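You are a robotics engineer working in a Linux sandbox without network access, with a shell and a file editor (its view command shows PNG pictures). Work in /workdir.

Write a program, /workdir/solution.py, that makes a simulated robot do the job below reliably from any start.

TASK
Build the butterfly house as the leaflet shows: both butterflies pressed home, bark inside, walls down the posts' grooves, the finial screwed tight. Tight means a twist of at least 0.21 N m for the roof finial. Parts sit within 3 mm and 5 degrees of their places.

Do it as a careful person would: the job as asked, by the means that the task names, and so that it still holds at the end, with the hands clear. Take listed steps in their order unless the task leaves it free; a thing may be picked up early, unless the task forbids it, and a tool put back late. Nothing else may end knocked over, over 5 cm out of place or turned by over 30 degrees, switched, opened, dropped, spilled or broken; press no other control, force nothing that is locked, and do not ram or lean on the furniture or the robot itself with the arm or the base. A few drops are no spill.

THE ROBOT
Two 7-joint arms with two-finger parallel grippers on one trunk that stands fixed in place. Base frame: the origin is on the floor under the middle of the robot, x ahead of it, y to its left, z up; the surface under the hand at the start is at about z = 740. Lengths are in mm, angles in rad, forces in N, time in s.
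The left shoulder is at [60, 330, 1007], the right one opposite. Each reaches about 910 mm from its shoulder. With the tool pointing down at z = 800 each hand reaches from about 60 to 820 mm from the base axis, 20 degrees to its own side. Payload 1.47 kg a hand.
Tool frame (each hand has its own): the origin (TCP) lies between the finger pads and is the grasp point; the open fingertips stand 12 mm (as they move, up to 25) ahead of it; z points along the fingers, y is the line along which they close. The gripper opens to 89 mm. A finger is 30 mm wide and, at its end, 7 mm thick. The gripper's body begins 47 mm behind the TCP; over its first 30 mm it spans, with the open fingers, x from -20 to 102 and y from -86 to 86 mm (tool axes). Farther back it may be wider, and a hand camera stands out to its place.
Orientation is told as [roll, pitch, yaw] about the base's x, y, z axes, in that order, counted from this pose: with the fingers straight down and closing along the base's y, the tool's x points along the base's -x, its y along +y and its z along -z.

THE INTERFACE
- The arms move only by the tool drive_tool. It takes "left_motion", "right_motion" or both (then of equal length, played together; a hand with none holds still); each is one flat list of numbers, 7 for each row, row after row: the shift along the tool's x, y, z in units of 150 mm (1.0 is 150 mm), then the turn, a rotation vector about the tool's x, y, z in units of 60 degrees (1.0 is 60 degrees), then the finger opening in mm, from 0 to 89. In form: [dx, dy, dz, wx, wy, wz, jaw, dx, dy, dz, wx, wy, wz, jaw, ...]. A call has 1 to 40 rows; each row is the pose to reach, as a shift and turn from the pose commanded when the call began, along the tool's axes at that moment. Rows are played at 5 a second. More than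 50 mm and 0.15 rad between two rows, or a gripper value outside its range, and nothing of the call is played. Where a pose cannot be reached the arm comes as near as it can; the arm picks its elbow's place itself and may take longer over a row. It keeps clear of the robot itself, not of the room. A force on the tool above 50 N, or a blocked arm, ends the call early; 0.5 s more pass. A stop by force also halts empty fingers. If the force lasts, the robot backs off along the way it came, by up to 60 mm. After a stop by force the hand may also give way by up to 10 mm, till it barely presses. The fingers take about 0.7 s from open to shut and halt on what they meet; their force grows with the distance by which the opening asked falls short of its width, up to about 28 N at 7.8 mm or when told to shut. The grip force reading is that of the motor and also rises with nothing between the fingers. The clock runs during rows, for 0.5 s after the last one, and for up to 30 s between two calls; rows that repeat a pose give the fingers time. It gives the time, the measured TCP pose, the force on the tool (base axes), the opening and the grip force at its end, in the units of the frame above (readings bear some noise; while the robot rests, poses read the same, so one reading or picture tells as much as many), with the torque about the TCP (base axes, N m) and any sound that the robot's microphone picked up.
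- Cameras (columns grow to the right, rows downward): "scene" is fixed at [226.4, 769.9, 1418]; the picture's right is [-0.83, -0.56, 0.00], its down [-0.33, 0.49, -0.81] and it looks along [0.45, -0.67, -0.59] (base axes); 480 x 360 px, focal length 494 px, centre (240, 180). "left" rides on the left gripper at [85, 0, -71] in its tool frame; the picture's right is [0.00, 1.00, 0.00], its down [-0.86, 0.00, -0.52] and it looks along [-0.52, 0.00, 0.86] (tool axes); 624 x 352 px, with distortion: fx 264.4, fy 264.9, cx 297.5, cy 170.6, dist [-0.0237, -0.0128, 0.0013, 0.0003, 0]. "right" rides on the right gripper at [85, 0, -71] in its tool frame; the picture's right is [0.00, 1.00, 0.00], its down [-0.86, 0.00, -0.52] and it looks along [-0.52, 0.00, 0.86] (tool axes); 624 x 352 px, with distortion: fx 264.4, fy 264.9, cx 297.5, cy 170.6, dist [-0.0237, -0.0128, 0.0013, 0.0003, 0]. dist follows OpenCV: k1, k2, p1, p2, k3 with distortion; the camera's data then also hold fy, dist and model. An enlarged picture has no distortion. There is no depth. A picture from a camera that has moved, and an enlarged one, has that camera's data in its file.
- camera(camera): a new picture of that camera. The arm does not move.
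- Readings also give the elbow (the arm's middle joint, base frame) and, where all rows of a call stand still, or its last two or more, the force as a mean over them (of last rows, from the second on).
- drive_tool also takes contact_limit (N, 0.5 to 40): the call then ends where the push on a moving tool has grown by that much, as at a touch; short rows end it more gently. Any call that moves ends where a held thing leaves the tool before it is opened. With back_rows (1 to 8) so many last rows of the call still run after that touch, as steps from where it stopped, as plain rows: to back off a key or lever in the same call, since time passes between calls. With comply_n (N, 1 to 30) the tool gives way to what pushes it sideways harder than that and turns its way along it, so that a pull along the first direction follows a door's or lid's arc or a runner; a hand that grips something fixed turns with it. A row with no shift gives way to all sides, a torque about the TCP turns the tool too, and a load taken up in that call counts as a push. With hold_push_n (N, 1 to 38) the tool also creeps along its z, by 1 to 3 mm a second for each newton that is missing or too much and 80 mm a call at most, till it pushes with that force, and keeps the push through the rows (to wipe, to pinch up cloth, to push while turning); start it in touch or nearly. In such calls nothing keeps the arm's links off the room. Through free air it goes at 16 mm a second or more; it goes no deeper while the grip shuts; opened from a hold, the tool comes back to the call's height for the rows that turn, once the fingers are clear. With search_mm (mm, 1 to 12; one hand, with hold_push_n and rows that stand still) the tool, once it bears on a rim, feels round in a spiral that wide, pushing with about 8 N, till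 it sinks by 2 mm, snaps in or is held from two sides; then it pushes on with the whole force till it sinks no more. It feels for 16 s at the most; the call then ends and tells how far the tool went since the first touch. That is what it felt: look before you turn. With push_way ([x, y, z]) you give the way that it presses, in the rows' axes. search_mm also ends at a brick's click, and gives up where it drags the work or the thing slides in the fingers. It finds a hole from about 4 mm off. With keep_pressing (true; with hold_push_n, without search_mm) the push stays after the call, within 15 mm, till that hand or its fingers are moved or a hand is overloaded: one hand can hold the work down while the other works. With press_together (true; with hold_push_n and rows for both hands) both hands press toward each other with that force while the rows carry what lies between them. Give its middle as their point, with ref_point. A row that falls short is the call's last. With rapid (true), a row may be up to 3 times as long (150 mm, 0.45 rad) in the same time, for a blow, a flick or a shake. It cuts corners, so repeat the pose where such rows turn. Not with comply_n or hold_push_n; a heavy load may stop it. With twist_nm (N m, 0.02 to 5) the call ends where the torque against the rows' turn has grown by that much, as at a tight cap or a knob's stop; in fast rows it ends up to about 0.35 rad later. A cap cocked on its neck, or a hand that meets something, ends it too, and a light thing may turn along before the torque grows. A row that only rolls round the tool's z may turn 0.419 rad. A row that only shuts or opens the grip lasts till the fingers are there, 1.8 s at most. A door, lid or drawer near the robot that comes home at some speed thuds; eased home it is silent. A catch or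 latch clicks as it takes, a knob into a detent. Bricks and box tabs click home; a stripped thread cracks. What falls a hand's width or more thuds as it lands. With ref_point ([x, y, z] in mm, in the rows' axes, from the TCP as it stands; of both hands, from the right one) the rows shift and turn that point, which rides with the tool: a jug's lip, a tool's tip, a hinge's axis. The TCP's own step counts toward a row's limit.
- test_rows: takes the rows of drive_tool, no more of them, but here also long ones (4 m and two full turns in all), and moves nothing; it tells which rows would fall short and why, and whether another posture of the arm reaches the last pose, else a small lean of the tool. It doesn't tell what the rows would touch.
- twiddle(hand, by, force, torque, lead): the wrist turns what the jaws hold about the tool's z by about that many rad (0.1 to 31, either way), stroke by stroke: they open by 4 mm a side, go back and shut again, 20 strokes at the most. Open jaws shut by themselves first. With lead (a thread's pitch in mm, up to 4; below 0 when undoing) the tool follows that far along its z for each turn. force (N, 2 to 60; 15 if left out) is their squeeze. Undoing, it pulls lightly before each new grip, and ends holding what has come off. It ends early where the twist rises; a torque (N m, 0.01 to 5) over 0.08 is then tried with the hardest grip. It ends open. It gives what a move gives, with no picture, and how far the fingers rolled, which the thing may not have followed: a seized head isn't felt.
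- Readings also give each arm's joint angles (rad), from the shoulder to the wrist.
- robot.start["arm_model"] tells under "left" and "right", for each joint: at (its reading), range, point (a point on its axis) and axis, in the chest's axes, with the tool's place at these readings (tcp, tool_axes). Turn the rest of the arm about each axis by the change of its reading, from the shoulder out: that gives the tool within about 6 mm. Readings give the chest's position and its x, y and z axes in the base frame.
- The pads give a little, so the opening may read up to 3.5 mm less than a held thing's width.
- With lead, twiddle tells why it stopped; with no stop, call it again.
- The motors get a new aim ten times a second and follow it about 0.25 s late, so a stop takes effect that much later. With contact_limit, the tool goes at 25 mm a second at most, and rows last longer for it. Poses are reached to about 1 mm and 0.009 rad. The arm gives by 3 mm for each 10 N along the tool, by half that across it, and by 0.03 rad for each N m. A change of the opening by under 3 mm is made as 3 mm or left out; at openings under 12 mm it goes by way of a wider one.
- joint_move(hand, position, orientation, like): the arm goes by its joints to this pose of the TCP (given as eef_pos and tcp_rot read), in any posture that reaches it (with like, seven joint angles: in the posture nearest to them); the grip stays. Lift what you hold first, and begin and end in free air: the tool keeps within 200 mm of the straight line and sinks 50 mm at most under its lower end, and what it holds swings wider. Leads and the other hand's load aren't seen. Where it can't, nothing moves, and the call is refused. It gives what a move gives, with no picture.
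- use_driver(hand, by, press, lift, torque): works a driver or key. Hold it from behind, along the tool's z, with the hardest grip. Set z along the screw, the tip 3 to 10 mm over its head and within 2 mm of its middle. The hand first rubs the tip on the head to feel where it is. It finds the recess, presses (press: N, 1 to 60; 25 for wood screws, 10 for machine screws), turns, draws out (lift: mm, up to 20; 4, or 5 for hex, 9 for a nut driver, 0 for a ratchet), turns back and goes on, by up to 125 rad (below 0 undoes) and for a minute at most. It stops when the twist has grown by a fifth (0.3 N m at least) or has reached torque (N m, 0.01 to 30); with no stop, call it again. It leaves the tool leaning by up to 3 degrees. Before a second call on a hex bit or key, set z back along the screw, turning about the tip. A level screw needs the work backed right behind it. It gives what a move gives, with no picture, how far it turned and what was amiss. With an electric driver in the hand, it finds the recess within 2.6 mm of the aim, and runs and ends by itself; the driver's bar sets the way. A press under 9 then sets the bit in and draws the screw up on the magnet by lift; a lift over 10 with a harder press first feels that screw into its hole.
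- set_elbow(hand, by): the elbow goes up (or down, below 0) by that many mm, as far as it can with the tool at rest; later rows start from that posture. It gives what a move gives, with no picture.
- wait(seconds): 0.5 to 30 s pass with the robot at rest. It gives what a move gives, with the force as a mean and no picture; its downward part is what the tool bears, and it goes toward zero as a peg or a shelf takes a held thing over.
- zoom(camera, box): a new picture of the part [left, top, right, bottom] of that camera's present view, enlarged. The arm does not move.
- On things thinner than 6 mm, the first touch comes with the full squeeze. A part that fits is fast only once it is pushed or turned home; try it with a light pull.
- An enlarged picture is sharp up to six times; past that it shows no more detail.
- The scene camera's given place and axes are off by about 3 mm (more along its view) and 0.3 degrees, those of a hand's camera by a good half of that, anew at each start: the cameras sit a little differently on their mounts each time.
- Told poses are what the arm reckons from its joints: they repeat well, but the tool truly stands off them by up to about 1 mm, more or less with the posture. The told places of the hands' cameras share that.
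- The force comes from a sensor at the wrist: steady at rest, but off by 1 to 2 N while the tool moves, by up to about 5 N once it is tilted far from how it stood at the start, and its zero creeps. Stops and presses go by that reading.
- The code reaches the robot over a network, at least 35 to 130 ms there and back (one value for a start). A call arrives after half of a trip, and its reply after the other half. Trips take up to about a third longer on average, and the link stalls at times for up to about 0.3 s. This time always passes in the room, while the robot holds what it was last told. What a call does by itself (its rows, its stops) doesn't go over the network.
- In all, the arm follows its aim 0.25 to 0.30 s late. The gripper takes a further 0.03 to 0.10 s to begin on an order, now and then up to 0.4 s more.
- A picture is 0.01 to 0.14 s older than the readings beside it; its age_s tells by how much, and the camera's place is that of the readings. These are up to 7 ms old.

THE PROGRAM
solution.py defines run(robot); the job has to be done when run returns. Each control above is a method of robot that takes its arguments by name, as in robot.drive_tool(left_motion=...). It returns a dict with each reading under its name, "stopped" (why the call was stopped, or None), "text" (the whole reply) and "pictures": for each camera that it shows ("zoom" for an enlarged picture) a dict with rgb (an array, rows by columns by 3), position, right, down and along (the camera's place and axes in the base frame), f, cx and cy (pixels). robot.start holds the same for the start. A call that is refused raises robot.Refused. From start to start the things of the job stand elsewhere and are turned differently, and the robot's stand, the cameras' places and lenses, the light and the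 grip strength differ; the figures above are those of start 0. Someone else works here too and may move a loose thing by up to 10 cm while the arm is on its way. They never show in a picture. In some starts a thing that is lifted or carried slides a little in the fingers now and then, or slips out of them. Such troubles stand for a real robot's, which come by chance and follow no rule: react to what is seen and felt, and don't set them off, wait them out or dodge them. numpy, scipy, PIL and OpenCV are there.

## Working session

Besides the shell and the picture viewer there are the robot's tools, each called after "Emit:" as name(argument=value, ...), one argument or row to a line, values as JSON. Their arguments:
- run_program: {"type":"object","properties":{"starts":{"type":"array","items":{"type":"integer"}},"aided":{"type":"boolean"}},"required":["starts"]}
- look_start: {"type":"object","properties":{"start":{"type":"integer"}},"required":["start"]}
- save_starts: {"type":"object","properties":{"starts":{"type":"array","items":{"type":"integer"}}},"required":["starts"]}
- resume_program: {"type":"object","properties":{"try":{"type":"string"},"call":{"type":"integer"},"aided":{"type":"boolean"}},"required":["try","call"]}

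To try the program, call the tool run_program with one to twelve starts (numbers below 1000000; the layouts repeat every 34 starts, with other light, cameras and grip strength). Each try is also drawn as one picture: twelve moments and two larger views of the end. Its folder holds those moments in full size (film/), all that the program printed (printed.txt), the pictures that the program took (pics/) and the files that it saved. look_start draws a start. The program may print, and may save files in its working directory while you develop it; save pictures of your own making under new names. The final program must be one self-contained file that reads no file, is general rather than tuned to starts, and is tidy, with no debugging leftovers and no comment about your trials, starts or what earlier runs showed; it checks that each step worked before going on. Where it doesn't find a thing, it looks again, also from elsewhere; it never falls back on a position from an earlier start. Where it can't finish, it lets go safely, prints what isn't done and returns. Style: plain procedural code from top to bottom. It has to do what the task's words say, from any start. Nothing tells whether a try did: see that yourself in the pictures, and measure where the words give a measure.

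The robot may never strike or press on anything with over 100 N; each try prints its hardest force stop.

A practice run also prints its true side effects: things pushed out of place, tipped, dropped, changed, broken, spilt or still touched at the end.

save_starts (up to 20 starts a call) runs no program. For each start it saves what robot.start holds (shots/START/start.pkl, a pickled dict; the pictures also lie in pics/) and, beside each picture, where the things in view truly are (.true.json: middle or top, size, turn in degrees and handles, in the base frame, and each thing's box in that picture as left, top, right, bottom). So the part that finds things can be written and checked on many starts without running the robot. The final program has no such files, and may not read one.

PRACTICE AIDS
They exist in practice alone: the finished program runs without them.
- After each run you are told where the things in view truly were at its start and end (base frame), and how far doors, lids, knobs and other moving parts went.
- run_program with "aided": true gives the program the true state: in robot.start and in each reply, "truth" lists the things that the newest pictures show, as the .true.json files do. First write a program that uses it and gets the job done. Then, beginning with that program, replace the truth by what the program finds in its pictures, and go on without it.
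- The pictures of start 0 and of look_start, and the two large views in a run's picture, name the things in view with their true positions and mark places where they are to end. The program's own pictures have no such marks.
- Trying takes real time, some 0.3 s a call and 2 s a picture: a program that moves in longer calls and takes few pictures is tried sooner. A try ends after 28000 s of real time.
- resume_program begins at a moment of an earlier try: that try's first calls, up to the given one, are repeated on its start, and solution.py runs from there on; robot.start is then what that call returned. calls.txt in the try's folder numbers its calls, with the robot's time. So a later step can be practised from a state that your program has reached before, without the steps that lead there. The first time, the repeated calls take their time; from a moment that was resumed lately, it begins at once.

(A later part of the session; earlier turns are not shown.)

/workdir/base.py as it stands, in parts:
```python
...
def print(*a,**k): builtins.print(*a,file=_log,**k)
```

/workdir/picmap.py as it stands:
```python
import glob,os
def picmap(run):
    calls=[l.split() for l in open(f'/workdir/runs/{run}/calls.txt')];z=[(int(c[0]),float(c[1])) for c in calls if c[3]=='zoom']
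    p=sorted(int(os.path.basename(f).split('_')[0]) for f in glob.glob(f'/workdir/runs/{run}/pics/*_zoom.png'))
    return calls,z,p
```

Emit:
run_program(
  starts=[77,80,81,82,83,84,85,86,87,88,89,90],
)

```text
start 77: the program ran to its end; ended at 1562 s after 1181 calls; force stops 0; side effects: none; picture: runs/038_start77/film.png
truly, at the start (base frame, mm): butterfly house floor middle [631.0, 36.0, 862.0], turned -83.0 degrees; grooved corner post middle [457.0, 340.0, 829.0], turned 113.0 degrees; grooved corner post middle [476.0, 293.0, 829.0], turned 113.0 degrees; grooved corner post middle [495.0, 247.0, 829.0], turned -157.0 degrees; grooved corner post middle [514.0, 201.0, 829.0], turned -157.0 degrees; plain back wall middle [812.0, 304.0, 821.0], turned -90.0 degrees; one-slot side wall middle [712.0, 305.0, 821.0], turned -90.0 degrees; one-slot side wall middle [811.0, 200.0, 821.0], turned -90.0 degrees; three-slot front wall middle [711.0, 201.0, 821.0], turned -90.0 degrees; bark strip middle [510.0, -165.0, 810.0], turned -90.0 degrees; bark strip middle [510.0, -215.0, 810.0], turned -90.0 degrees; butterfly house roof middle [690.0, -191.0, 774.0], turned 93.0 degrees; copper nectar cup middle [654.0, -324.0, 754.0], turned 40.0 degrees; roof finial middle [772.0, -421.0, 754.0], turned 95.0 degrees; orange stem butterfly middle [467.0, -36.0, 752.0], turned -39.0 degrees; blue stem butterfly middle [542.0, -445.0, 752.0], turned -106.0 degrees
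truly, at the end (base frame, mm): butterfly house floor middle [563.0, 10.0, 862.0], turned 90.0 degrees; grooved corner post middle [575.0, -35.0, 829.0], turned 90.0 degrees; grooved corner post middle [485.0, -34.0, 829.0], turned 0.0 degrees; grooved corner post middle [485.0, 56.0, 829.0], turned -91.0 degrees; grooved corner post middle [576.0, 55.0, 829.0], turned 179.0 degrees; plain back wall middle [485.0, 11.0, 835.0], turned -90.0 degrees; one-slot side wall middle [530.0, -34.0, 835.0], turned 0.0 degrees; one-slot side wall middle [530.0, 56.0, 835.0], turned 180.0 degrees; three-slot front wall middle [575.0, 11.0, 835.0], turned -90.0 degrees; bark strip middle [530.0, -8.0, 810.0], turned -91.0 degrees; bark strip middle [530.0, 29.0, 810.0], turned -90.0 degrees; butterfly house roof middle [530.0, 10.0, 937.0], turned 180.0 degrees; copper nectar cup middle [629.0, 10.0, 762.0], turned -45.0 degrees; roof finial middle [530.0, 11.0, 992.0], turned -118.0 degrees; orange stem butterfly middle [636.0, -42.0, 779.0], turned 90.0 degrees; blue stem butterfly middle [636.0, 62.0, 779.0], turned 89.0 degrees
the roof is not where it was; trying again
The butterfly house is built.

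start 80: the program ran to its end; ended at 1480 s after 1140 calls; force stops 0; side effects: none; picture: runs/038_start80/film.png
truly, at the start (base frame, mm): butterfly house floor middle [573.0, -45.0, 862.0], turned -92.0 degrees; grooved corner post middle [496.0, 244.0, 829.0], turned 97.0 degrees; grooved corner post middle [502.0, 195.0, 829.0], turned 97.0 degrees; grooved corner post middle [508.0, 145.0, 829.0], turned -173.0 degrees; grooved corner post middle [514.0, 95.0, 829.0], turned -173.0 degrees; plain back wall middle [702.0, 245.0, 821.0], turned -75.0 degrees; one-slot side wall middle [605.0, 220.0, 821.0], turned -75.0 degrees; one-slot side wall middle [728.0, 145.0, 821.0], turned -75.0 degrees; three-slot front wall middle [632.0, 120.0, 821.0], turned -75.0 degrees; bark strip middle [510.0, -215.0, 810.0], turned -90.0 degrees; bark strip middle [510.0, -265.0, 810.0], turned -90.0 degrees; butterfly house roof middle [685.0, -243.0, 774.0], turned -102.0 degrees; copper nectar cup middle [663.0, -363.0, 754.0], turned -180.0 degrees; roof finial middle [716.0, -401.0, 754.0], turned 9.0 degrees; orange stem butterfly middle [587.0, -470.0, 752.0], turned 1.0 degrees; blue stem butterfly middle [431.0, -403.0, 752.0], turned 153.0 degrees
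truly, at the end (base frame, mm): butterfly house floor middle [521.0, -50.0, 862.0], turned -90.0 degrees; grooved corner post middle [509.0, -96.0, 829.0], turned 0.0 degrees; grooved corner post middle [509.0, -6.0, 829.0], turned -91.0 degrees; grooved corner post middle [599.0, -6.0, 829.0], turned 180.0 degrees; grooved corner post middle [599.0, -96.0, 829.0], turned 89.0 degrees; plain back wall middle [599.0, -52.0, 835.0], turned -90.0 degrees; one-slot side wall middle [554.0, -6.0, 835.0], turned 180.0 degrees; one-slot side wall middle [554.0, -95.0, 835.0], turned 180.0 degrees; three-slot front wall middle [509.0, -50.0, 835.0], turned -90.0 degrees; bark strip middle [554.0, -31.0, 810.0], turned -91.0 degrees; bark strip middle [554.0, -70.0, 810.0], turned 90.0 degrees; butterfly house roof middle [554.0, -51.0, 937.0], turned -90.0 degrees; copper nectar cup middle [456.0, -50.0, 762.0], turned -40.0 degrees; roof finial middle [554.0, -51.0, 992.0], turned -66.0 degrees; orange stem butterfly middle [448.0, 2.0, 779.0], turned -90.0 degrees; blue stem butterfly middle [448.0, -102.0, 779.0], turned -91.0 degrees
the roof slipped out of the fingers; trying again
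The butterfly house is built.

start 81: the program ran to its end; ended at 1535 s after 1196 calls; force stops 0; side effects: none; picture: runs/038_start81/film.png
truly, at the start (base frame, mm): butterfly house floor middle [563.0, 63.0, 862.0], turned 91.0 degrees; grooved corner post middle [514.0, 339.0, 829.0], turned 98.0 degrees; grooved corner post middle [520.0, 290.0, 829.0], turned 98.0 degrees; grooved corner post middle [527.0, 240.0, 829.0], turned -172.0 degrees; grooved corner post middle [534.0, 191.0, 829.0], turned -172.0 degrees; plain back wall middle [716.0, 351.0, 821.0], turned -66.0 degrees; one-slot side wall middle [624.0, 311.0, 821.0], turned -66.0 degrees; one-slot side wall middle [757.0, 256.0, 821.0], turned -66.0 degrees; three-slot front wall middle [666.0, 216.0, 821.0], turned -66.0 degrees; bark strip middle [463.0, -119.0, 810.0], turned -87.0 degrees; bark strip middle [466.0, -169.0, 810.0], turned -87.0 degrees; butterfly house roof middle [721.0, -147.0, 774.0], turned -169.0 degrees; copper nectar cup middle [704.0, -284.0, 754.0], turned -26.0 degrees; roof finial middle [569.0, -260.0, 754.0], turned -80.0 degrees; orange stem butterfly middle [798.0, -277.0, 752.0], turned -21.0 degrees; blue stem butterfly middle [580.0, -66.0, 752.0], turned 6.0 degrees
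truly, at the end (base frame, mm): butterfly house floor middle [520.0, 56.0, 862.0], turned -91.0 degrees; grooved corner post middle [597.0, 10.0, 829.0], turned 89.0 degrees; grooved corner post middle [507.0, 11.0, 829.0], turned 0.0 degrees; grooved corner post middle [509.0, 101.0, 829.0], turned -91.0 degrees; grooved corner post middle [599.0, 99.0, 829.0], turned 179.0 degrees; plain back wall middle [598.0, 55.0, 835.0], turned -91.0 degrees; one-slot side wall middle [554.0, 100.0, 835.0], turned 179.0 degrees; one-slot side wall middle [552.0, 10.0, 835.0], turned -1.0 degrees; three-slot front wall middle [508.0, 55.0, 835.0], turned -91.0 degrees; bark strip middle [553.0, 36.0, 810.0], turned 89.0 degrees; bark strip middle [554.0, 74.0, 810.0], turned -91.0 degrees; butterfly house roof middle [553.0, 55.0, 937.0], turned 179.0 degrees; copper nectar cup middle [455.0, 57.0, 762.0], turned -70.0 degrees; roof finial middle [553.0, 55.0, 992.0], turned 152.0 degrees; orange stem butterfly middle [448.0, 109.0, 779.0], turned -91.0 degrees; blue stem butterfly middle [446.0, 5.0, 779.0], turned -91.0 degrees
the fingers did not get hold of the roof; trying again
the fingers did not get hold of the roof; trying again
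The butterfly house is built.

start 82: the program ran to its end; ended at 1495 s after 1081 calls; force stops 0; side effects: none; picture: runs/038_start82/film.png
truly, at the start (base frame, mm): butterfly house floor middle [664.0, 7.0, 862.0], turned 160.0 degrees; grooved corner post middle [457.0, 331.0, 829.0], turned 116.0 degrees; grooved corner post middle [478.0, 286.0, 829.0], turned 116.0 degrees; grooved corner post middle [500.0, 241.0, 829.0], turned -154.0 degrees; grooved corner post middle [522.0, 196.0, 829.0], turned -154.0 degrees; plain back wall middle [808.0, 303.0, 821.0], turned -103.0 degrees; one-slot side wall middle [710.0, 325.0, 821.0], turned -103.0 degrees; one-slot side wall middle [785.0, 202.0, 821.0], turned -103.0 degrees; three-slot front wall middle [687.0, 224.0, 821.0], turned -103.0 degrees; bark strip middle [557.0, -165.0, 810.0], turned -92.0 degrees; bark strip middle [555.0, -214.0, 810.0], turned -92.0 degrees; butterfly house roof middle [703.0, -237.0, 774.0], turned -89.0 degrees; copper nectar cup middle [823.0, -161.0, 754.0], turned 75.0 degrees; roof finial middle [448.0, -281.0, 754.0], turned -125.0 degrees; orange stem butterfly middle [517.0, -15.0, 752.0], turned -159.0 degrees; blue stem butterfly middle [671.0, -386.0, 752.0], turned -97.0 degrees
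truly, at the end (base frame, mm): butterfly house floor middle [564.0, -38.0, 862.0], turned 89.0 degrees; grooved corner post middle [575.0, -83.0, 829.0], turned 89.0 degrees; grooved corner post middle [485.0, -82.0, 829.0], turned -1.0 degrees; grooved corner post middle [487.0, 8.0, 829.0], turned -91.0 degrees; grooved corner post middle [577.0, 7.0, 829.0], turned 179.0 degrees; plain back wall middle [486.0, -37.0, 835.0], turned -91.0 degrees; one-slot side wall middle [530.0, -82.0, 835.0], turned 179.0 degrees; one-slot side wall middle [532.0, 8.0, 835.0], turned 179.0 degrees; three-slot front wall middle [576.0, -38.0, 835.0], turned -91.0 degrees; bark strip middle [532.0, -19.0, 810.0], turned 89.0 degrees; bark strip middle [531.0, -57.0, 810.0], turned -90.0 degrees; butterfly house roof middle [531.0, -38.0, 937.0], turned -1.0 degrees; copper nectar cup middle [629.0, -38.0, 762.0], turned -168.0 degrees; roof finial middle [531.0, -37.0, 992.0], turned 12.0 degrees; orange stem butterfly middle [637.0, -91.0, 779.0], turned 87.0 degrees; blue stem butterfly middle [638.0, 13.0, 779.0], turned 90.0 degrees
The butterfly house is built.

start 83: the program ran to its end; ended at 1459 s after 1118 calls; force stops 0; side effects: none; picture: runs/038_start83/film.png
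truly, at the start (base frame, mm): butterfly house floor middle [542.0, 20.0, 862.0], turned -178.0 degrees; grooved corner post middle [490.0, 361.0, 829.0], turned 112.0 degrees; grooved corner post middle [509.0, 315.0, 829.0], turned 112.0 degrees; grooved corner post middle [527.0, 268.0, 829.0], turned -158.0 degrees; grooved corner post middle [546.0, 222.0, 829.0], turned -158.0 degrees; plain back wall middle [788.0, 225.0, 821.0], turned -75.0 degrees; one-slot side wall middle [691.0, 199.0, 821.0], turned -75.0 degrees; one-slot side wall middle [815.0, 124.0, 821.0], turned -75.0 degrees; three-slot front wall middle [718.0, 98.0, 821.0], turned -75.0 degrees; bark strip middle [516.0, -213.0, 810.0], turned -97.0 degrees; bark strip middle [510.0, -262.0, 810.0], turned -97.0 degrees; butterfly house roof middle [655.0, -182.0, 774.0], turned -98.0 degrees; copper nectar cup middle [671.0, -418.0, 754.0], turned 81.0 degrees; roof finial middle [813.0, -154.0, 754.0], turned 54.0 degrees; orange stem butterfly middle [531.0, -132.0, 752.0], turned -85.0 degrees; blue stem butterfly middle [665.0, -343.0, 752.0], turned 151.0 degrees
truly, at the end (base frame, mm): butterfly house floor middle [563.0, 8.0, 862.0], turned 89.0 degrees; grooved corner post middle [575.0, -37.0, 829.0], turned 89.0 degrees; grooved corner post middle [484.0, -36.0, 829.0], turned -1.0 degrees; grooved corner post middle [576.0, 52.0, 829.0], turned 179.0 degrees; grooved corner post middle [486.0, 54.0, 829.0], turned -92.0 degrees; plain back wall middle [485.0, 9.0, 835.0], turned -91.0 degrees; one-slot side wall middle [529.0, -37.0, 835.0], turned 179.0 degrees; one-slot side wall middle [531.0, 53.0, 835.0], turned 179.0 degrees; three-slot front wall middle [576.0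, 8.0, 835.0], turned -91.0 degrees; bark strip middle [531.0, 27.0, 810.0], turned -91.0 degrees; bark strip middle [530.0, -10.0, 810.0], turned -90.0 degrees; butterfly house roof middle [530.0, 8.0, 937.0], turned -91.0 degrees; copper nectar cup middle [628.0, 7.0, 762.0], turned 135.0 degrees; roof finial middle [530.0, 8.0, 992.0], turned -28.0 degrees; orange stem butterfly middle [636.0, -45.0, 779.0], turned 89.0 degrees; blue stem butterfly middle [637.0, 59.0, 779.0], turned 91.0 degrees
the arm stopped on its way; trying again
the orange butterfly slipped out of the fingers; trying again
The butterfly house is built.

start 84: the program ran to its end; ended at 1494 s after 1145 calls; force stops 0; side effects: none; picture: runs/038_start84/film.png
truly, at the start (base frame, mm): butterfly house floor middle [558.0, 62.0, 862.0], turned 101.0 degrees; grooved corner post middle [513.0, 351.0, 829.0], turned 91.0 degrees; grooved corner post middle [514.0, 301.0, 829.0], turned 91.0 degrees; grooved corner post middle [515.0, 251.0, 829.0], turned -179.0 degrees; grooved corner post middle [515.0, 201.0, 829.0], turned -179.0 degrees; plain back wall middle [811.0, 360.0, 821.0], turned -101.0 degrees; one-slot side wall middle [713.0, 378.0, 821.0], turned -101.0 degrees; one-slot side wall middle [792.0, 258.0, 821.0], turned -101.0 degrees; three-slot front wall middle [694.0, 276.0, 821.0], turned -101.0 degrees; bark strip middle [529.0, -146.0, 810.0], turned -88.0 degrees; bark strip middle [531.0, -196.0, 810.0], turned -88.0 degrees; butterfly house roof middle [776.0, -145.0, 774.0], turned 105.0 degrees; copper nectar cup middle [731.0, -359.0, 754.0], turned 152.0 degrees; roof finial middle [640.0, -83.0, 754.0], turned -179.0 degrees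; orange stem butterfly middle [613.0, -191.0, 752.0], turned 73.0 degrees; blue stem butterfly middle [453.0, -261.0, 752.0], turned -113.0 degrees
truly, at the end (base frame, mm): butterfly house floor middle [518.0, 24.0, 862.0], turned -90.0 degrees; grooved corner post middle [596.0, -22.0, 829.0], turned 90.0 degrees; grooved corner post middle [506.0, -21.0, 829.0], turned 0.0 degrees; grooved corner post middle [506.0, 69.0, 829.0], turned -89.0 degrees; grooved corner post middle [596.0, 68.0, 829.0], turned 180.0 degrees; plain back wall middle [596.0, 23.0, 835.0], turned -90.0 degrees; one-slot side wall middle [551.0, 68.0, 835.0], turned 0.0 degrees; one-slot side wall middle [551.0, -22.0, 835.0], turned 180.0 degrees; three-slot front wall middle [506.0, 24.0, 835.0], turned -90.0 degrees; bark strip middle [551.0, 5.0, 810.0], turned -90.0 degrees; bark strip middle [551.0, 42.0, 810.0], turned -90.0 degrees; butterfly house roof middle [551.0, 23.0, 937.0], turned 180.0 degrees; copper nectar cup middle [453.0, 24.0, 762.0], turned -169.0 degrees; roof finial middle [551.0, 24.0, 992.0], turned 168.0 degrees; orange stem butterfly middle [445.0, 76.0, 779.0], turned -91.0 degrees; blue stem butterfly middle [445.0, -28.0, 779.0], turned -90.0 degrees
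the orange butterfly is not where it was; trying again
The butterfly house is built.

start 85: the program ran to its end; ended at 1644 s after 1221 calls; force stops 0; side effects: none; picture: runs/038_start85/film.png
truly, at the start (base frame, mm): butterfly house floor middle [697.0, 123.0, 862.0], turned 61.0 degrees; grooved corner post middle [476.0, 300.0, 829.0], turned 88.0 degrees; grooved corner post middle [474.0, 250.0, 829.0], turned 88.0 degrees; grooved corner post middle [472.0, 200.0, 829.0], turned 178.0 degrees; grooved corner post middle [471.0, 150.0, 829.0], turned 178.0 degrees; plain back wall middle [833.0, 410.0, 821.0], turned -93.0 degrees; one-slot side wall middle [733.0, 415.0, 821.0], turned -93.0 degrees; one-slot side wall middle [828.0, 306.0, 821.0], turned -93.0 degrees; three-slot front wall middle [728.0, 311.0, 821.0], turned -93.0 degrees; bark strip middle [514.0, -77.0, 810.0], turned -84.0 degrees; bark strip middle [520.0, -126.0, 810.0], turned -84.0 degrees; butterfly house roof middle [676.0, -131.0, 774.0], turned 84.0 degrees; copper nectar cup middle [770.0, -314.0, 754.0], turned 9.0 degrees; roof finial middle [629.0, -271.0, 754.0], turned 79.0 degrees; orange stem butterfly middle [499.0, 38.0, 752.0], turned -147.0 degrees; blue stem butterfly middle [642.0, -336.0, 752.0], turned 63.0 degrees
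truly, at the end (base frame, mm): butterfly house floor middle [625.0, 161.0, 862.0], turned 90.0 degrees; grooved corner post middle [637.0, 117.0, 829.0], turned 90.0 degrees; grooved corner post middle [547.0, 116.0, 829.0], turned 1.0 degrees; grooved corner post middle [547.0, 207.0, 829.0], turned -91.0 degrees; grooved corner post middle [637.0, 207.0, 829.0], turned -180.0 degrees; plain back wall middle [547.0, 162.0, 835.0], turned -89.0 degrees; one-slot side wall middle [592.0, 117.0, 835.0], turned -180.0 degrees; one-slot side wall middle [592.0, 207.0, 835.0], turned -179.0 degrees; three-slot front wall middle [637.0, 162.0, 835.0], turned -90.0 degrees; bark strip middle [592.0, 180.0, 810.0], turned -90.0 degrees; bark strip middle [592.0, 143.0, 810.0], turned -90.0 degrees; butterfly house roof middle [593.0, 162.0, 937.0], turned 0.0 degrees; copper nectar cup middle [690.0, 162.0, 762.0], turned 20.0 degrees; roof finial middle [592.0, 161.0, 992.0], turned -48.0 degrees; orange stem butterfly middle [698.0, 110.0, 779.0], turned 90.0 degrees; blue stem butterfly middle [698.0, 214.0, 779.0], turned 90.0 degrees
the fingers did not get hold of the blue butterfly; trying again
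the arm stopped on its way; trying again
The butterfly house is built.

start 86: the program ran to its end; ended at 1505 s after 1098 calls; force stops 0; side effects: none; picture: runs/038_start86/film.png
truly, at the start (base frame, mm): butterfly house floor middle [616.0, 124.0, 862.0], turned 85.0 degrees; grooved corner post middle [488.0, 396.0, 829.0], turned 124.0 degrees; grooved corner post middle [516.0, 354.0, 829.0], turned 124.0 degrees; grooved corner post middle [543.0, 312.0, 829.0], turned -146.0 degrees; grooved corner post middle [571.0, 271.0, 829.0], turned -146.0 degrees; plain back wall middle [768.0, 424.0, 821.0], turned -73.0 degrees; one-slot side wall middle [672.0, 395.0, 821.0], turned -73.0 degrees; one-slot side wall middle [799.0, 325.0, 821.0], turned -73.0 degrees; three-slot front wall middle [703.0, 296.0, 821.0], turned -73.0 degrees; bark strip middle [464.0, -81.0, 810.0], turned -79.0 degrees; bark strip middle [473.0, -130.0, 810.0], turned -79.0 degrees; butterfly house roof middle [712.0, -72.0, 774.0], turned -84.0 degrees; copper nectar cup middle [760.0, -187.0, 754.0], turned -172.0 degrees; roof finial middle [586.0, -21.0, 754.0], turned -107.0 degrees; orange stem butterfly middle [640.0, -353.0, 752.0], turned -152.0 degrees; blue stem butterfly middle [623.0, -210.0, 752.0], turned -54.0 degrees
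truly, at the end (base frame, mm): butterfly house floor middle [565.0, 118.0, 862.0], turned 90.0 degrees; grooved corner post middle [487.0, 73.0, 829.0], turned 0.0 degrees; grooved corner post middle [577.0, 73.0, 830.0], turned 90.0 degrees; grooved corner post middle [577.0, 163.0, 829.0], turned 180.0 degrees; grooved corner post middle [487.0, 163.0, 829.0], turned -90.0 degrees; plain back wall middle [487.0, 118.0, 835.0], turned -90.0 degrees; one-slot side wall middle [531.0, 73.0, 835.0], turned 0.0 degrees; one-slot side wall middle [532.0, 164.0, 835.0], turned 180.0 degrees; three-slot front wall middle [577.0, 118.0, 835.0], turned -90.0 degrees; bark strip middle [532.0, 137.0, 810.0], turned -90.0 degrees; bark strip middle [532.0, 99.0, 810.0], turned -90.0 degrees; butterfly house roof middle [532.0, 118.0, 937.0], turned -90.0 degrees; copper nectar cup middle [630.0, 119.0, 762.0], turned -134.0 degrees; roof finial middle [532.0, 118.0, 992.0], turned -171.0 degrees; orange stem butterfly middle [638.0, 66.0, 779.0], turned 90.0 degrees; blue stem butterfly middle [638.0, 170.0, 779.0], turned 90.0 degrees
the roof slipped out of the fingers; trying again
The butterfly house is built.

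start 87: the program ran to its end; ended at 1552 s after 1247 calls; force stops 1, the hardest at 50 N; side effects: none; picture: runs/038_start87/film.png
truly, at the start (base frame, mm): butterfly house floor middle [692.0, 168.0, 862.0], turned 95.0 degrees; grooved corner post middle [495.0, 426.0, 829.0], turned 106.0 degrees; grooved corner post middle [509.0, 378.0, 829.0], turned 106.0 degrees; grooved corner post middle [522.0, 330.0, 829.0], turned -164.0 degrees; grooved corner post middle [536.0, 281.0, 829.0], turned -164.0 degrees; plain back wall middle [721.0, 433.0, 821.0], turned -85.0 degrees; one-slot side wall middle [622.0, 425.0, 821.0], turned -85.0 degrees; one-slot side wall middle [730.0, 330.0, 821.0], turned -85.0 degrees; three-slot front wall middle [630.0, 321.0, 821.0], turned -85.0 degrees; bark strip middle [496.0, 26.0, 810.0], turned -89.0 degrees; bark strip middle [497.0, -24.0, 810.0], turned -89.0 degrees; butterfly house roof middle [702.0, -79.0, 774.0], turned -151.0 degrees; copper nectar cup middle [770.0, -280.0, 754.0], turned -54.0 degrees; roof finial middle [605.0, -222.0, 754.0], turned 83.0 degrees; orange stem butterfly middle [518.0, 215.0, 752.0], turned 4.0 degrees; blue stem butterfly middle [589.0, -306.0, 752.0], turned 13.0 degrees
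truly, at the end (base frame, mm): butterfly house floor middle [519.0, 146.0, 862.0], turned -90.0 degrees; grooved corner post middle [507.0, 101.0, 829.0], turned 1.0 degrees; grooved corner post middle [597.0, 101.0, 829.0], turned 91.0 degrees; grooved corner post middle [506.0, 191.0, 829.0], turned -91.0 degrees; grooved corner post middle [596.0, 191.0, 829.0], turned 179.0 degrees; plain back wall middle [597.0, 146.0, 835.0], turned -89.0 degrees; one-slot side wall middle [552.0, 101.0, 835.0], turned -179.0 degrees; one-slot side wall middle [551.0, 191.0, 835.0], turned 0.0 degrees; three-slot front wall middle [506.0, 145.0, 835.0], turned -89.0 degrees; bark strip middle [552.0, 126.0, 810.0], turned -90.0 degrees; bark strip middle [551.0, 165.0, 810.0], turned -90.0 degrees; butterfly house roof middle [552.0, 146.0, 937.0], turned 180.0 degrees; copper nectar cup middle [454.0, 146.0, 762.0], turned 106.0 degrees; roof finial middle [552.0, 146.0, 992.0], turned -48.0 degrees; orange stem butterfly middle [445.0, 197.0, 779.0], turned -90.0 degrees; blue stem butterfly middle [446.0, 93.0, 779.0], turned -90.0 degrees
the finial is not where it was; trying again
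the finial slipped out of the fingers; trying again
The butterfly house is built.

start 88: the program ran to its end; ended at 1838 s after 1961 calls; force stops 0; side effects: none; picture: runs/038_start88/film.png
truly, at the start (base frame, mm): butterfly house floor middle [652.0, 50.0, 862.0], turned -90.0 degrees; grooved corner post middle [481.0, 340.0, 829.0], turned 122.0 degrees; grooved corner post middle [508.0, 298.0, 829.0], turned 122.0 degrees; grooved corner post middle [535.0, 256.0, 829.0], turned -148.0 degrees; grooved corner post middle [561.0, 213.0, 829.0], turned -148.0 degrees; plain back wall middle [792.0, 337.0, 821.0], turned -93.0 degrees; one-slot side wall middle [692.0, 343.0, 821.0], turned -93.0 degrees; one-slot side wall middle [787.0, 234.0, 821.0], turned -93.0 degrees; three-slot front wall middle [687.0, 239.0, 821.0], turned -93.0 degrees; bark strip middle [509.0, -137.0, 810.0], turned -88.0 degrees; bark strip middle [511.0, -187.0, 810.0], turned -88.0 degrees; butterfly house roof middle [659.0, -135.0, 774.0], turned -84.0 degrees; copper nectar cup middle [439.0, -233.0, 754.0], turned 179.0 degrees; roof finial middle [751.0, -272.0, 754.0], turned -173.0 degrees; orange stem butterfly middle [683.0, -320.0, 752.0], turned -2.0 degrees; blue stem butterfly middle [633.0, -314.0, 752.0], turned -76.0 degrees
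truly, at the end (base frame, mm): butterfly house floor middle [567.0, 58.0, 862.0], turned -81.0 degrees; grooved corner post middle [651.0, 26.0, 829.0], turned 100.0 degrees; grooved corner post middle [562.0, 11.0, 829.0], turned 10.0 degrees; grooved corner post middle [548.0, 100.0, 829.0], turned -81.0 degrees; grooved corner post middle [636.0, 115.0, 829.0], turned -171.0 degrees; plain back wall middle [792.0, 337.0, 821.0], turned -93.0 degrees; one-slot side wall middle [692.0, 343.0, 821.0], turned -93.0 degrees; one-slot side wall middle [787.0, 234.0, 821.0], turned -93.0 degrees; three-slot front wall middle [687.0, 239.0, 821.0], turned -93.0 degrees; bark strip middle [603.0, 45.0, 810.0], turned 99.0 degrees; bark strip middle [596.0, 82.0, 810.0], turned -81.0 degrees; butterfly house roof middle [659.0, -135.0, 774.0], turned -84.0 degrees; copper nectar cup middle [502.0, 47.0, 762.0], turned 116.0 degrees; roof finial middle [751.0, -272.0, 754.0], turned -173.0 degrees; orange stem butterfly middle [486.0, 97.0, 779.0], turned -81.0 degrees; blue stem butterfly middle [503.0, -5.0, 779.0], turned -81.0 degrees
the arm stopped on its way; trying again
the blue butterfly slipped out of the fingers; trying again
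the arm stopped on its way; trying again
the bark slipped out of the fingers; trying again
the arm stopped on its way; trying again
the post slipped out of the fingers; trying again
the post could not be lined up; trying again
the post could not be lined up; trying again
the post is not where it was; trying again
the post is not where it was; trying again
the post is not where it was; trying again
the fingers did not get hold of the post; trying again
the fingers did not get hold of the post; trying again
the fingers did not get hold of the post; trying again
the fingers did not get hold of the post; trying again
the post is not where it was; trying again
the post is not where it was; trying again
the post is not where it was; trying again
the fingers did not get hold of the post; trying again
the fingers did not get hold of the post; trying again
the fingers did not get hold of the post; trying again
the fingers did not get hold of the post; trying again
the post is not where it was; trying again
the post is not where it was; trying again
the post is not where it was; trying again
the fingers did not get hold of the post; trying again
the post is not where it was; trying again
Not done: post, side wall, side wall, back wall, front wall, roof, finial

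start 89: the program ran to its end; ended at 1650 s after 1275 calls; force stops 1, the hardest at 50 N; side effects: none; picture: runs/038_start89/film.png
truly, at the start (base frame, mm): butterfly house floor middle [677.0, 98.0, 862.0], turned -106.0 degrees; grooved corner post middle [495.0, 388.0, 829.0], turned 103.0 degrees; grooved corner post middle [506.0, 339.0, 829.0], turned 103.0 degrees; grooved corner post middle [517.0, 291.0, 829.0], turned -167.0 degrees; grooved corner post middle [528.0, 242.0, 829.0], turned -167.0 degrees; plain back wall middle [784.0, 369.0, 821.0], turned -104.0 degrees; one-slot side wall middle [686.0, 393.0, 821.0], turned -104.0 degrees; one-slot side wall middle [759.0, 268.0, 821.0], turned -104.0 degrees; three-slot front wall middle [662.0, 292.0, 821.0], turned -104.0 degrees; bark strip middle [510.0, -65.0, 810.0], turned -90.0 degrees; bark strip middle [510.0, -115.0, 810.0], turned -90.0 degrees; butterfly house roof middle [660.0, -108.0, 774.0], turned 77.0 degrees; copper nectar cup middle [537.0, -325.0, 754.0], turned -174.0 degrees; roof finial middle [499.0, 74.0, 754.0], turned 82.0 degrees; orange stem butterfly middle [711.0, -285.0, 752.0], turned -170.0 degrees; blue stem butterfly middle [599.0, -310.0, 752.0], turned 25.0 degrees
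truly, at the end (base frame, mm): butterfly house floor middle [519.0, 103.0, 862.0], turned -90.0 degrees; grooved corner post middle [507.0, 148.0, 829.0], turned -91.0 degrees; grooved corner post middle [507.0, 59.0, 829.0], turned 0.0 degrees; grooved corner post middle [597.0, 149.0, 829.0], turned -180.0 degrees; grooved corner post middle [597.0, 59.0, 829.0], turned 90.0 degrees; plain back wall middle [597.0, 104.0, 835.0], turned -90.0 degrees; one-slot side wall middle [552.0, 148.0, 835.0], turned -179.0 degrees; one-slot side wall middle [553.0, 59.0, 835.0], turned -180.0 degrees; three-slot front wall middle [507.0, 104.0, 835.0], turned -90.0 degrees; bark strip middle [552.0, 85.0, 810.0], turned 90.0 degrees; bark strip middle [552.0, 123.0, 810.0], turned -90.0 degrees; butterfly house roof middle [552.0, 104.0, 937.0], turned 90.0 degrees; copper nectar cup middle [454.0, 103.0, 762.0], turned -87.0 degrees; roof finial middle [552.0, 103.0, 992.0], turned -100.0 degrees; orange stem butterfly middle [446.0, 155.0, 779.0], turned -89.0 degrees; blue stem butterfly middle [446.0, 51.0, 779.0], turned -89.0 degrees
the fingers did not get hold of the finial; trying again
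the bark has to be brought to its place anew; trying again
The butterfly house is built.

start 90: the program ran to its end; ended at 1452 s after 1032 calls; force stops 0; side effects: none; picture: runs/038_start90/film.png
truly, at the start (base frame, mm): butterfly house floor middle [711.0, -39.0, 862.0], turned -162.0 degrees; grooved corner post middle [604.0, 350.0, 829.0], turned 99.0 degrees; grooved corner post middle [611.0, 301.0, 829.0], turned 99.0 degrees; grooved corner post middle [619.0, 251.0, 829.0], turned -171.0 degrees; grooved corner post middle [626.0, 202.0, 829.0], turned -171.0 degrees; plain back wall middle [818.0, 318.0, 821.0], turned -70.0 degrees; one-slot side wall middle [725.0, 283.0, 821.0], turned -70.0 degrees; one-slot side wall middle [855.0, 220.0, 821.0], turned -70.0 degrees; three-slot front wall middle [761.0, 186.0, 821.0], turned -70.0 degrees; bark strip middle [510.0, -165.0, 810.0], turned -90.0 degrees; bark strip middle [510.0, -215.0, 810.0], turned -90.0 degrees; butterfly house roof middle [723.0, -326.0, 774.0], turned -137.0 degrees; copper nectar cup middle [436.0, -258.0, 754.0], turned -81.0 degrees; roof finial middle [573.0, -414.0, 754.0], turned -159.0 degrees; orange stem butterfly middle [494.0, -449.0, 752.0], turned -31.0 degrees; blue stem butterfly middle [474.0, -118.0, 752.0], turned 160.0 degrees
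truly, at the end (base frame, mm): butterfly house floor middle [562.0, 10.0, 862.0], turned 89.0 degrees; grooved corner post middle [483.0, -33.0, 829.0], turned -1.0 degrees; grooved corner post middle [573.0, -36.0, 829.0], turned 89.0 degrees; grooved corner post middle [575.0, 54.0, 830.0], turned 179.0 degrees; grooved corner post middle [485.0, 57.0, 829.0], turned -92.0 degrees; plain back wall middle [484.0, 11.0, 835.0], turned -92.0 degrees; one-slot side wall middle [527.0, -34.0, 835.0], turned 179.0 degrees; one-slot side wall middle [530.0, 55.0, 835.0], turned 179.0 degrees; three-slot front wall middle [574.0, 10.0, 835.0], turned -92.0 degrees; bark strip middle [529.0, -9.0, 810.0], turned -92.0 degrees; bark strip middle [529.0, 29.0, 810.0], turned -91.0 degrees; butterfly house roof middle [529.0, 10.0, 937.0], turned -91.0 degrees; copper nectar cup middle [628.0, 8.0, 762.0], turned -69.0 degrees; roof finial middle [529.0, 10.0, 992.0], turned 115.0 degrees; orange stem butterfly middle [634.0, -44.0, 779.0], turned 88.0 degrees; blue stem butterfly middle [637.0, 60.0, 779.0], turned 89.0 degrees
the floor is not where it was; trying again
The butterfly house is built.
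```

```bash
cd /workdir; cmp solution.py tmp/final14.py && echo same; awk '$2>880 && $2<1330' runs/038_start88/calls.txt | awk '{k=$4; if(k==p){n++} else {if(p!="" && (p=="zoom" || n>3))printf "%s@%d:%s%d ", f,t,substr(p,1,1),n; n=1; f=$1; t=$2}; p=k} END{print f,p,n}' | cut -c1-2600
```

```text
same
783@888:z3 792@898:z1 795@902:z1 798@905:z1 801@909:z1 804@914:z1 807@920:z2 811@926:z4 817@930:z4 823@933:z4 829@937:z4 835@940:z2 839@943:z9 849@949:d4 854@956:z1 857@960:z1 860@969:z4 866@973:z4 882@988:z3 887@1021:z1 892@1025:z3 897@1031:d7 905@1042:z1 908@1048:z1 911@1053:z2 915@1058:z4 921@1061:z4 927@1065:z4 933@1068:z4 939@1070:z2 943@1074:z9 955@1079:z1 958@1083:z1 962@1087:z1 965@1094:z4 971@1098:z4 987@1113:z4 997@1152:z4 1007@1161:z32 1043@1180:z4 1052@1187:z32 1088@1207:z4 1093@1210:j4 1098@1216:z32 1135@1236:z4 1141@1241:d4 1145@1246:j4 1150@1253:z32 1186@1264:z4 1192@1270:d4 1199@1279:z32 1236@1291:z4 1242@1297:d4 1246@1301:j4 1251@1308:z32 1287@1319:z4 1293 drive_tool 4
```

View /workdir/runs/038_start88/film.png

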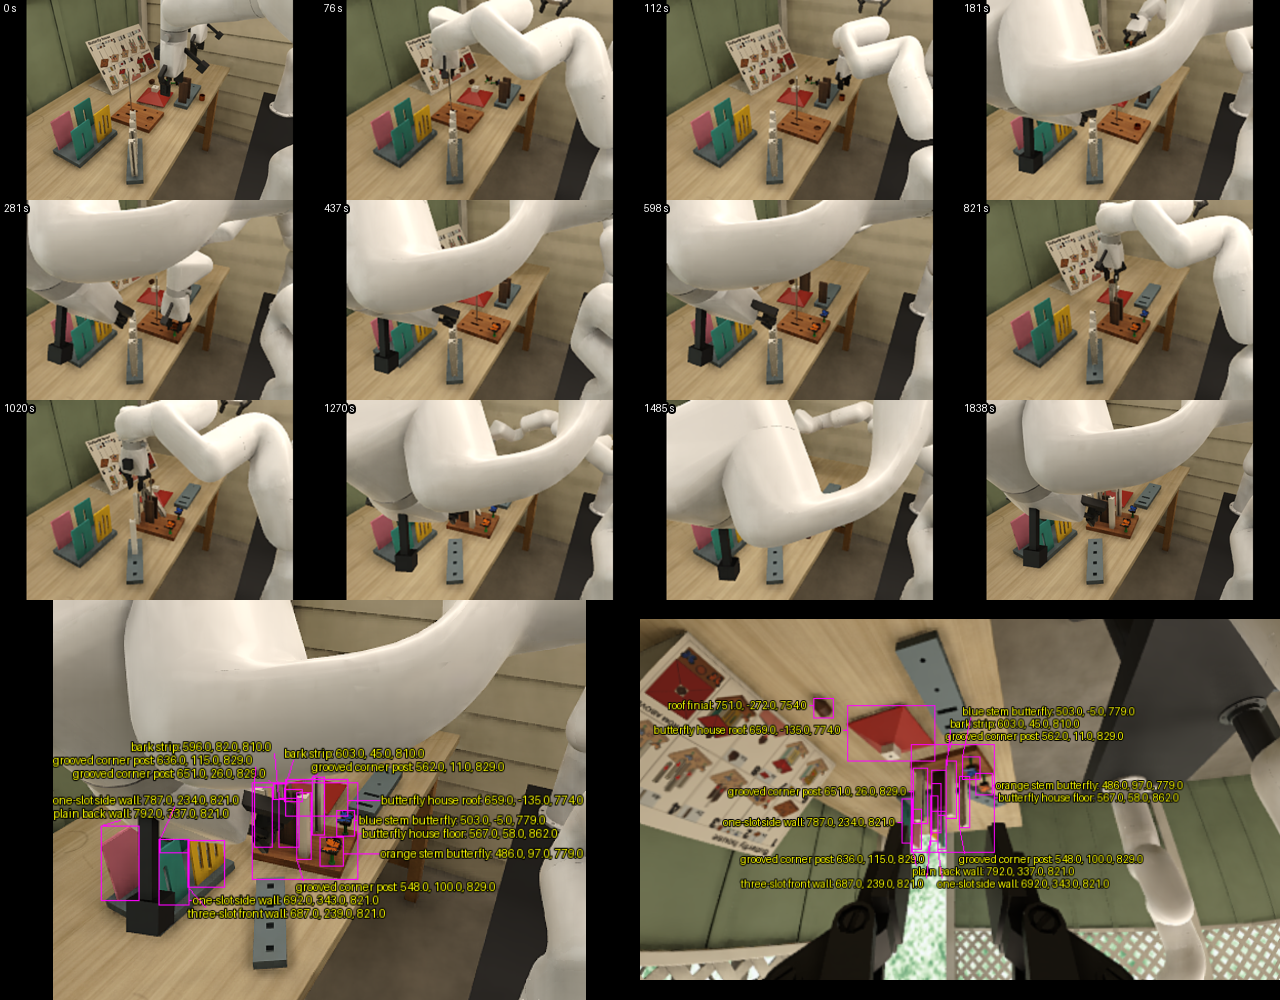

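```bash
cd /workdir && cmp solution.py tmp/final14.py && echo same && wc -l solution.py && python -c "import ast;ast.parse(open('solution.py').read());print('parses')" && grep -nE "open\(|pickle|truth|imread|imwrite|np\.load|start [0-9]" solution.py | head; cat runs/038_start88/printed.txt | head -80; ls runs/038_start88 | head -20
```

```text
same
2690 solution.py
parses
the arm stopped on its way; trying again
the blue butterfly slipped out of the fingers; trying again
the arm stopped on its way; trying again
the bark slipped out of the fingers; trying again
the arm stopped on its way; trying again
the post slipped out of the fingers; trying again
the post could not be lined up; trying again
the post could not be lined up; trying again
the post is not where it was; trying again
the post is not where it was; trying again
the post is not where it was; trying again
the fingers did not get hold of the post; trying again
the fingers did not get hold of the post; trying again
the fingers did not get hold of the post; trying again
the fingers did not get hold of the post; trying again
the post is not where it was; trying again
the post is not where it was; trying again
the post is not where it was; trying again
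the fingers did not get hold of the post; trying again
the fingers did not get hold of the post; trying again
the fingers did not get hold of the post; trying again
the fingers did not get hold of the post; trying again
the post is not where it was; trying again
the post is not where it was; trying again
the post is not where it was; trying again
the fingers did not get hold of the post; trying again
the post is not where it was; trying again
Not done: post, side wall, side wall, back wall, front wall, roof, finial
calls.txt
film
film.png
pics
printed.txt
solution.py
```

```bash
cd /workdir && cat strip.py | head -50; wc -l runs/038_start88/calls.txt; sed -n 780,1000p runs/038_start88/calls.txt | cut -c1-170
```

```text
import sys,cv2,numpy as np,json
from picmap import picmap
def strip(run,wanted,cols=4,w=400):
    calls,z,p=picmap(run);ims=[]
    for n in wanted:
        k=min(range(len(z)),key=lambda i:abs(z[i][0]-n));f=f'/workdir/runs/{run}/pics/{p[k-len(z)+len(p)] if len(p)!=len(z) else p[k]:03d}_zoom'
        im=cv2.resize(cv2.imread(f+'.png'),(w,w*350//624),interpolation=cv2.INTER_AREA);j=json.load(open(f+'.json'))
        cv2.putText(im,f"{z[k][0]} {z[k][1]:.0f}s {np.round(j['position']).astype(int).tolist()}",(3,14),0,.45,(0,0,255),1);ims.append(im)
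    ims+=[ims[0]*0]*(-len(ims)%cols);cv2.imwrite('/workdir/tmp/a.png',np.vstack([np.hstack(ims[i:i+cols]) for i in range(0,len(ims),cols)]));print(len(z),len(p))
if __name__=='__main__': strip(sys.argv[1],[int(a) for a in sys.argv[2:]])
1961 runs/038_start88/calls.txt
780 885.5 s drive_tool
781 887.4 s joint_move
782 888.5 s wait
783 888.6 s zoom
784 888.7 s zoom
785 888.8 s zoom
786 890.0 s drive_tool
787 891.1 s wait
788 894.0 s drive_tool
789 895.0 s drive_tool
790 896.4 s drive_tool
791 898.6 s wait
792 898.6 s zoom
793 901.1 s drive_tool
794 902.1 s wait
795 902.2 s zoom
796 904.5 s drive_tool
797 905.5 s wait
798 905.6 s zoom
799 907.9 s drive_tool
800 908.9 s wait
801 909.0 s zoom
802 913.8 s drive_tool
803 914.9 s wait
804 914.9 s zoom
805 919.1 s drive_tool
806 920.2 s wait
807 920.3 s zoom
808 920.4 s zoom
809 925.8 s drive_tool
810 926.9 s wait
811 926.9 s zoom
812 927.0 s zoom
813 927.0 s zoom
814 927.5 s zoom
815 929.6 s drive_tool
816 930.6 s wait
817 930.7 s zoom
818 930.8 s zoom
819 930.8 s zoom
820 931.3 s zoom
821 932.7 s drive_tool
822 933.8 s wait
823 933.8 s zoom
824 933.9 s zoom
825 934.0 s zoom
826 934.5 s zoom
827 936.4 s drive_tool
828 937.5 s wait
829 937.5 s zoom
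830 937.6 s zoom
831 937.6 s zoom
832 938.1 s zoom
833 939.4 s drive_tool
834 940.5 s wait
835 940.5 s zoom
836 940.6 s zoom
837 942.5 s joint_move
838 943.6 s wait
839 943.6 s zoom
840 943.7 s zoom
841 943.8 s zoom
842 943.9 s zoom
843 944.0 s zoom
844 944.1 s zoom
845 944.2 s zoom
846 944.3 s zoom
847 944.5 s zoom
848 946.4 s joint_move
849 949.4 s drive_tool
850 951.6 s drive_tool
851 953.6 s drive_tool
852 955.5 s drive_tool
853 956.7 s wait
854 956.7 s zoom
855 959.5 s drive_tool
856 960.6 s wait
857 960.7 s zoom
858 968.7 s drive_tool
859 969.8 s wait
860 969.9 s zoom
861 969.9 s zoom
862 970.0 s zoom
863 970.4 s zoom
864 972.6 s drive_tool
865 973.7 s wait
866 973.8 s zoom
867 973.8 s zoom
868 973.9 s zoom
869 974.3 s zoom
870 975.8 s drive_tool
871 976.9 s wait
872 977.6 s drive_tool
873 978.7 s wait
874 979.5 s drive_tool
875 980.5 s wait
876 982.9 s drive_tool
877 984.3 s drive_tool
878 985.4 s wait
879 986.3 s drive_tool
880 987.7 s drive_tool
881 988.8 s wait
882 988.8 s zoom
883 988.9 s zoom
884 989.0 s zoom
885 1019.7 s drive_tool
886 1020.9 s wait
887 1021.0 s zoom
888 1022.5 s drive_tool
889 1023.8 s joint_move
890 1024.7 s joint_move
891 1025.7 s wait
892 1025.8 s zoom
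893 1025.9 s zoom
894 1025.9 s zoom
895 1027.1 s drive_tool
896 1028.2 s wait
897 1031.3 s drive_tool
898 1032.3 s drive_tool
899 1033.7 s drive_tool
900 1036.3 s drive_tool
901 1038.0 s drive_tool
902 1039.6 s drive_tool
903 1041.0 s drive_tool
904 1042.0 s wait
905 1042.1 s zoom
906 1046.9 s drive_tool
907 1047.9 s wait
908 1048.0 s zoom
909 1052.3 s drive_tool
910 1053.4 s wait
911 1053.4 s zoom
912 1053.6 s zoom
913 1057.0 s drive_tool
914 1058.0 s wait
915 1058.1 s zoom
916 1058.2 s zoom
917 1058.2 s zoom
918 1058.7 s zoom
919 1060.7 s drive_tool
920 1061.7 s wait
921 1061.8 s zoom
922 1061.8 s zoom
923 1061.9 s zoom
924 1062.4 s zoom
925 1063.9 s drive_tool
926 1065.0 s wait
927 1065.0 s zoom
928 1065.1 s zoom
929 1065.2 s zoom
930 1065.6 s zoom
931 1066.8 s drive_tool
932 1067.9 s wait
933 1068.0 s zoom
934 1068.0 s zoom
935 1068.1 s zoom
936 1068.5 s zoom
937 1069.8 s drive_tool
938 1070.8 s wait
939 1070.9 s zoom
940 1071.0 s zoom
941 1073.0 s joint_move
942 1074.0 s wait
943 1074.1 s zoom
944 1074.2 s zoom
945 1074.2 s zoom
946 1074.4 s zoom
947 1074.5 s zoom
948 1074.5 s zoom
949 1074.7 s zoom
950 1074.8 s zoom
951 1074.9 s zoom
952 1076.9 s joint_move
953 1078.7 s drive_tool
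954 1079.7 s wait
955 1079.8 s zoom
956 1082.2 s drive_tool
957 1083.2 s wait
958 1083.3 s zoom
959 1085.4 s drive_tool
960 1086.2 s drive_tool
961 1087.2 s wait
962 1087.2 s zoom
963 1093.5 s drive_tool
964 1094.5 s wait
965 1094.6 s zoom
966 1094.6 s zoom
967 1094.7 s zoom
968 1095.2 s zoom
969 1097.1 s drive_tool
970 1098.2 s wait
971 1098.2 s zoom
972 1098.3 s zoom
973 1098.3 s zoom
974 1098.8 s zoom
975 1100.1 s drive_tool
976 1101.1 s wait
977 1101.9 s drive_tool
978 1103.0 s wait
979 1103.7 s drive_tool
980 1104.8 s wait
981 1107.0 s drive_tool
982 1108.7 s drive_tool
983 1109.8 s wait
984 1110.7 s drive_tool
985 1112.1 s drive_tool
986 1113.2 s wait
987 1113.2 s zoom
988 1113.3 s zoom
989 1113.3 s zoom
990 1143.4 s zoom
991 1145.0 s drive_tool
992 1145.9 s joint_move
993 1147.7 s joint_move
994 1148.9 s drive_tool
995 1151.0 s joint_move
996 1152.1 s wait
997 1152.1 s zoom
998 1152.2 s zoom
999 1152.2 s zoom
1000 1152.3 s zoom
```

```bash
cd /workdir && python strip.py 038_start88 882 883 884 887 892 905 987 988 990 997 1005 1015 1030 1060 1090 1120 1150 1180 1210 1240 && ls src && wc -l src/* && grep -n "could not be lined up\|is not where it was" src/*.py
```

```text
1079 1079
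a_shapes.py
b_arms.py
c_fit.py
d_robot.py
e_find.py
f_plan.py
g_hands.py
h_build.py
   342 src/a_shapes.py
   307 src/b_arms.py
   192 src/c_fit.py
   262 src/d_robot.py
   420 src/e_find.py
   387 src/f_plan.py
   438 src/g_hands.py
   342 src/h_build.py
  2690 total
src/e_find.py:420:            raise Trouble(f"the {thing['kind']} is not where it was")
src/g_hands.py:74:        raise Trouble(f"the {kind} is not where it was")
src/g_hands.py:219:    raise Trouble(f"the {kind} could not be lined up")
```

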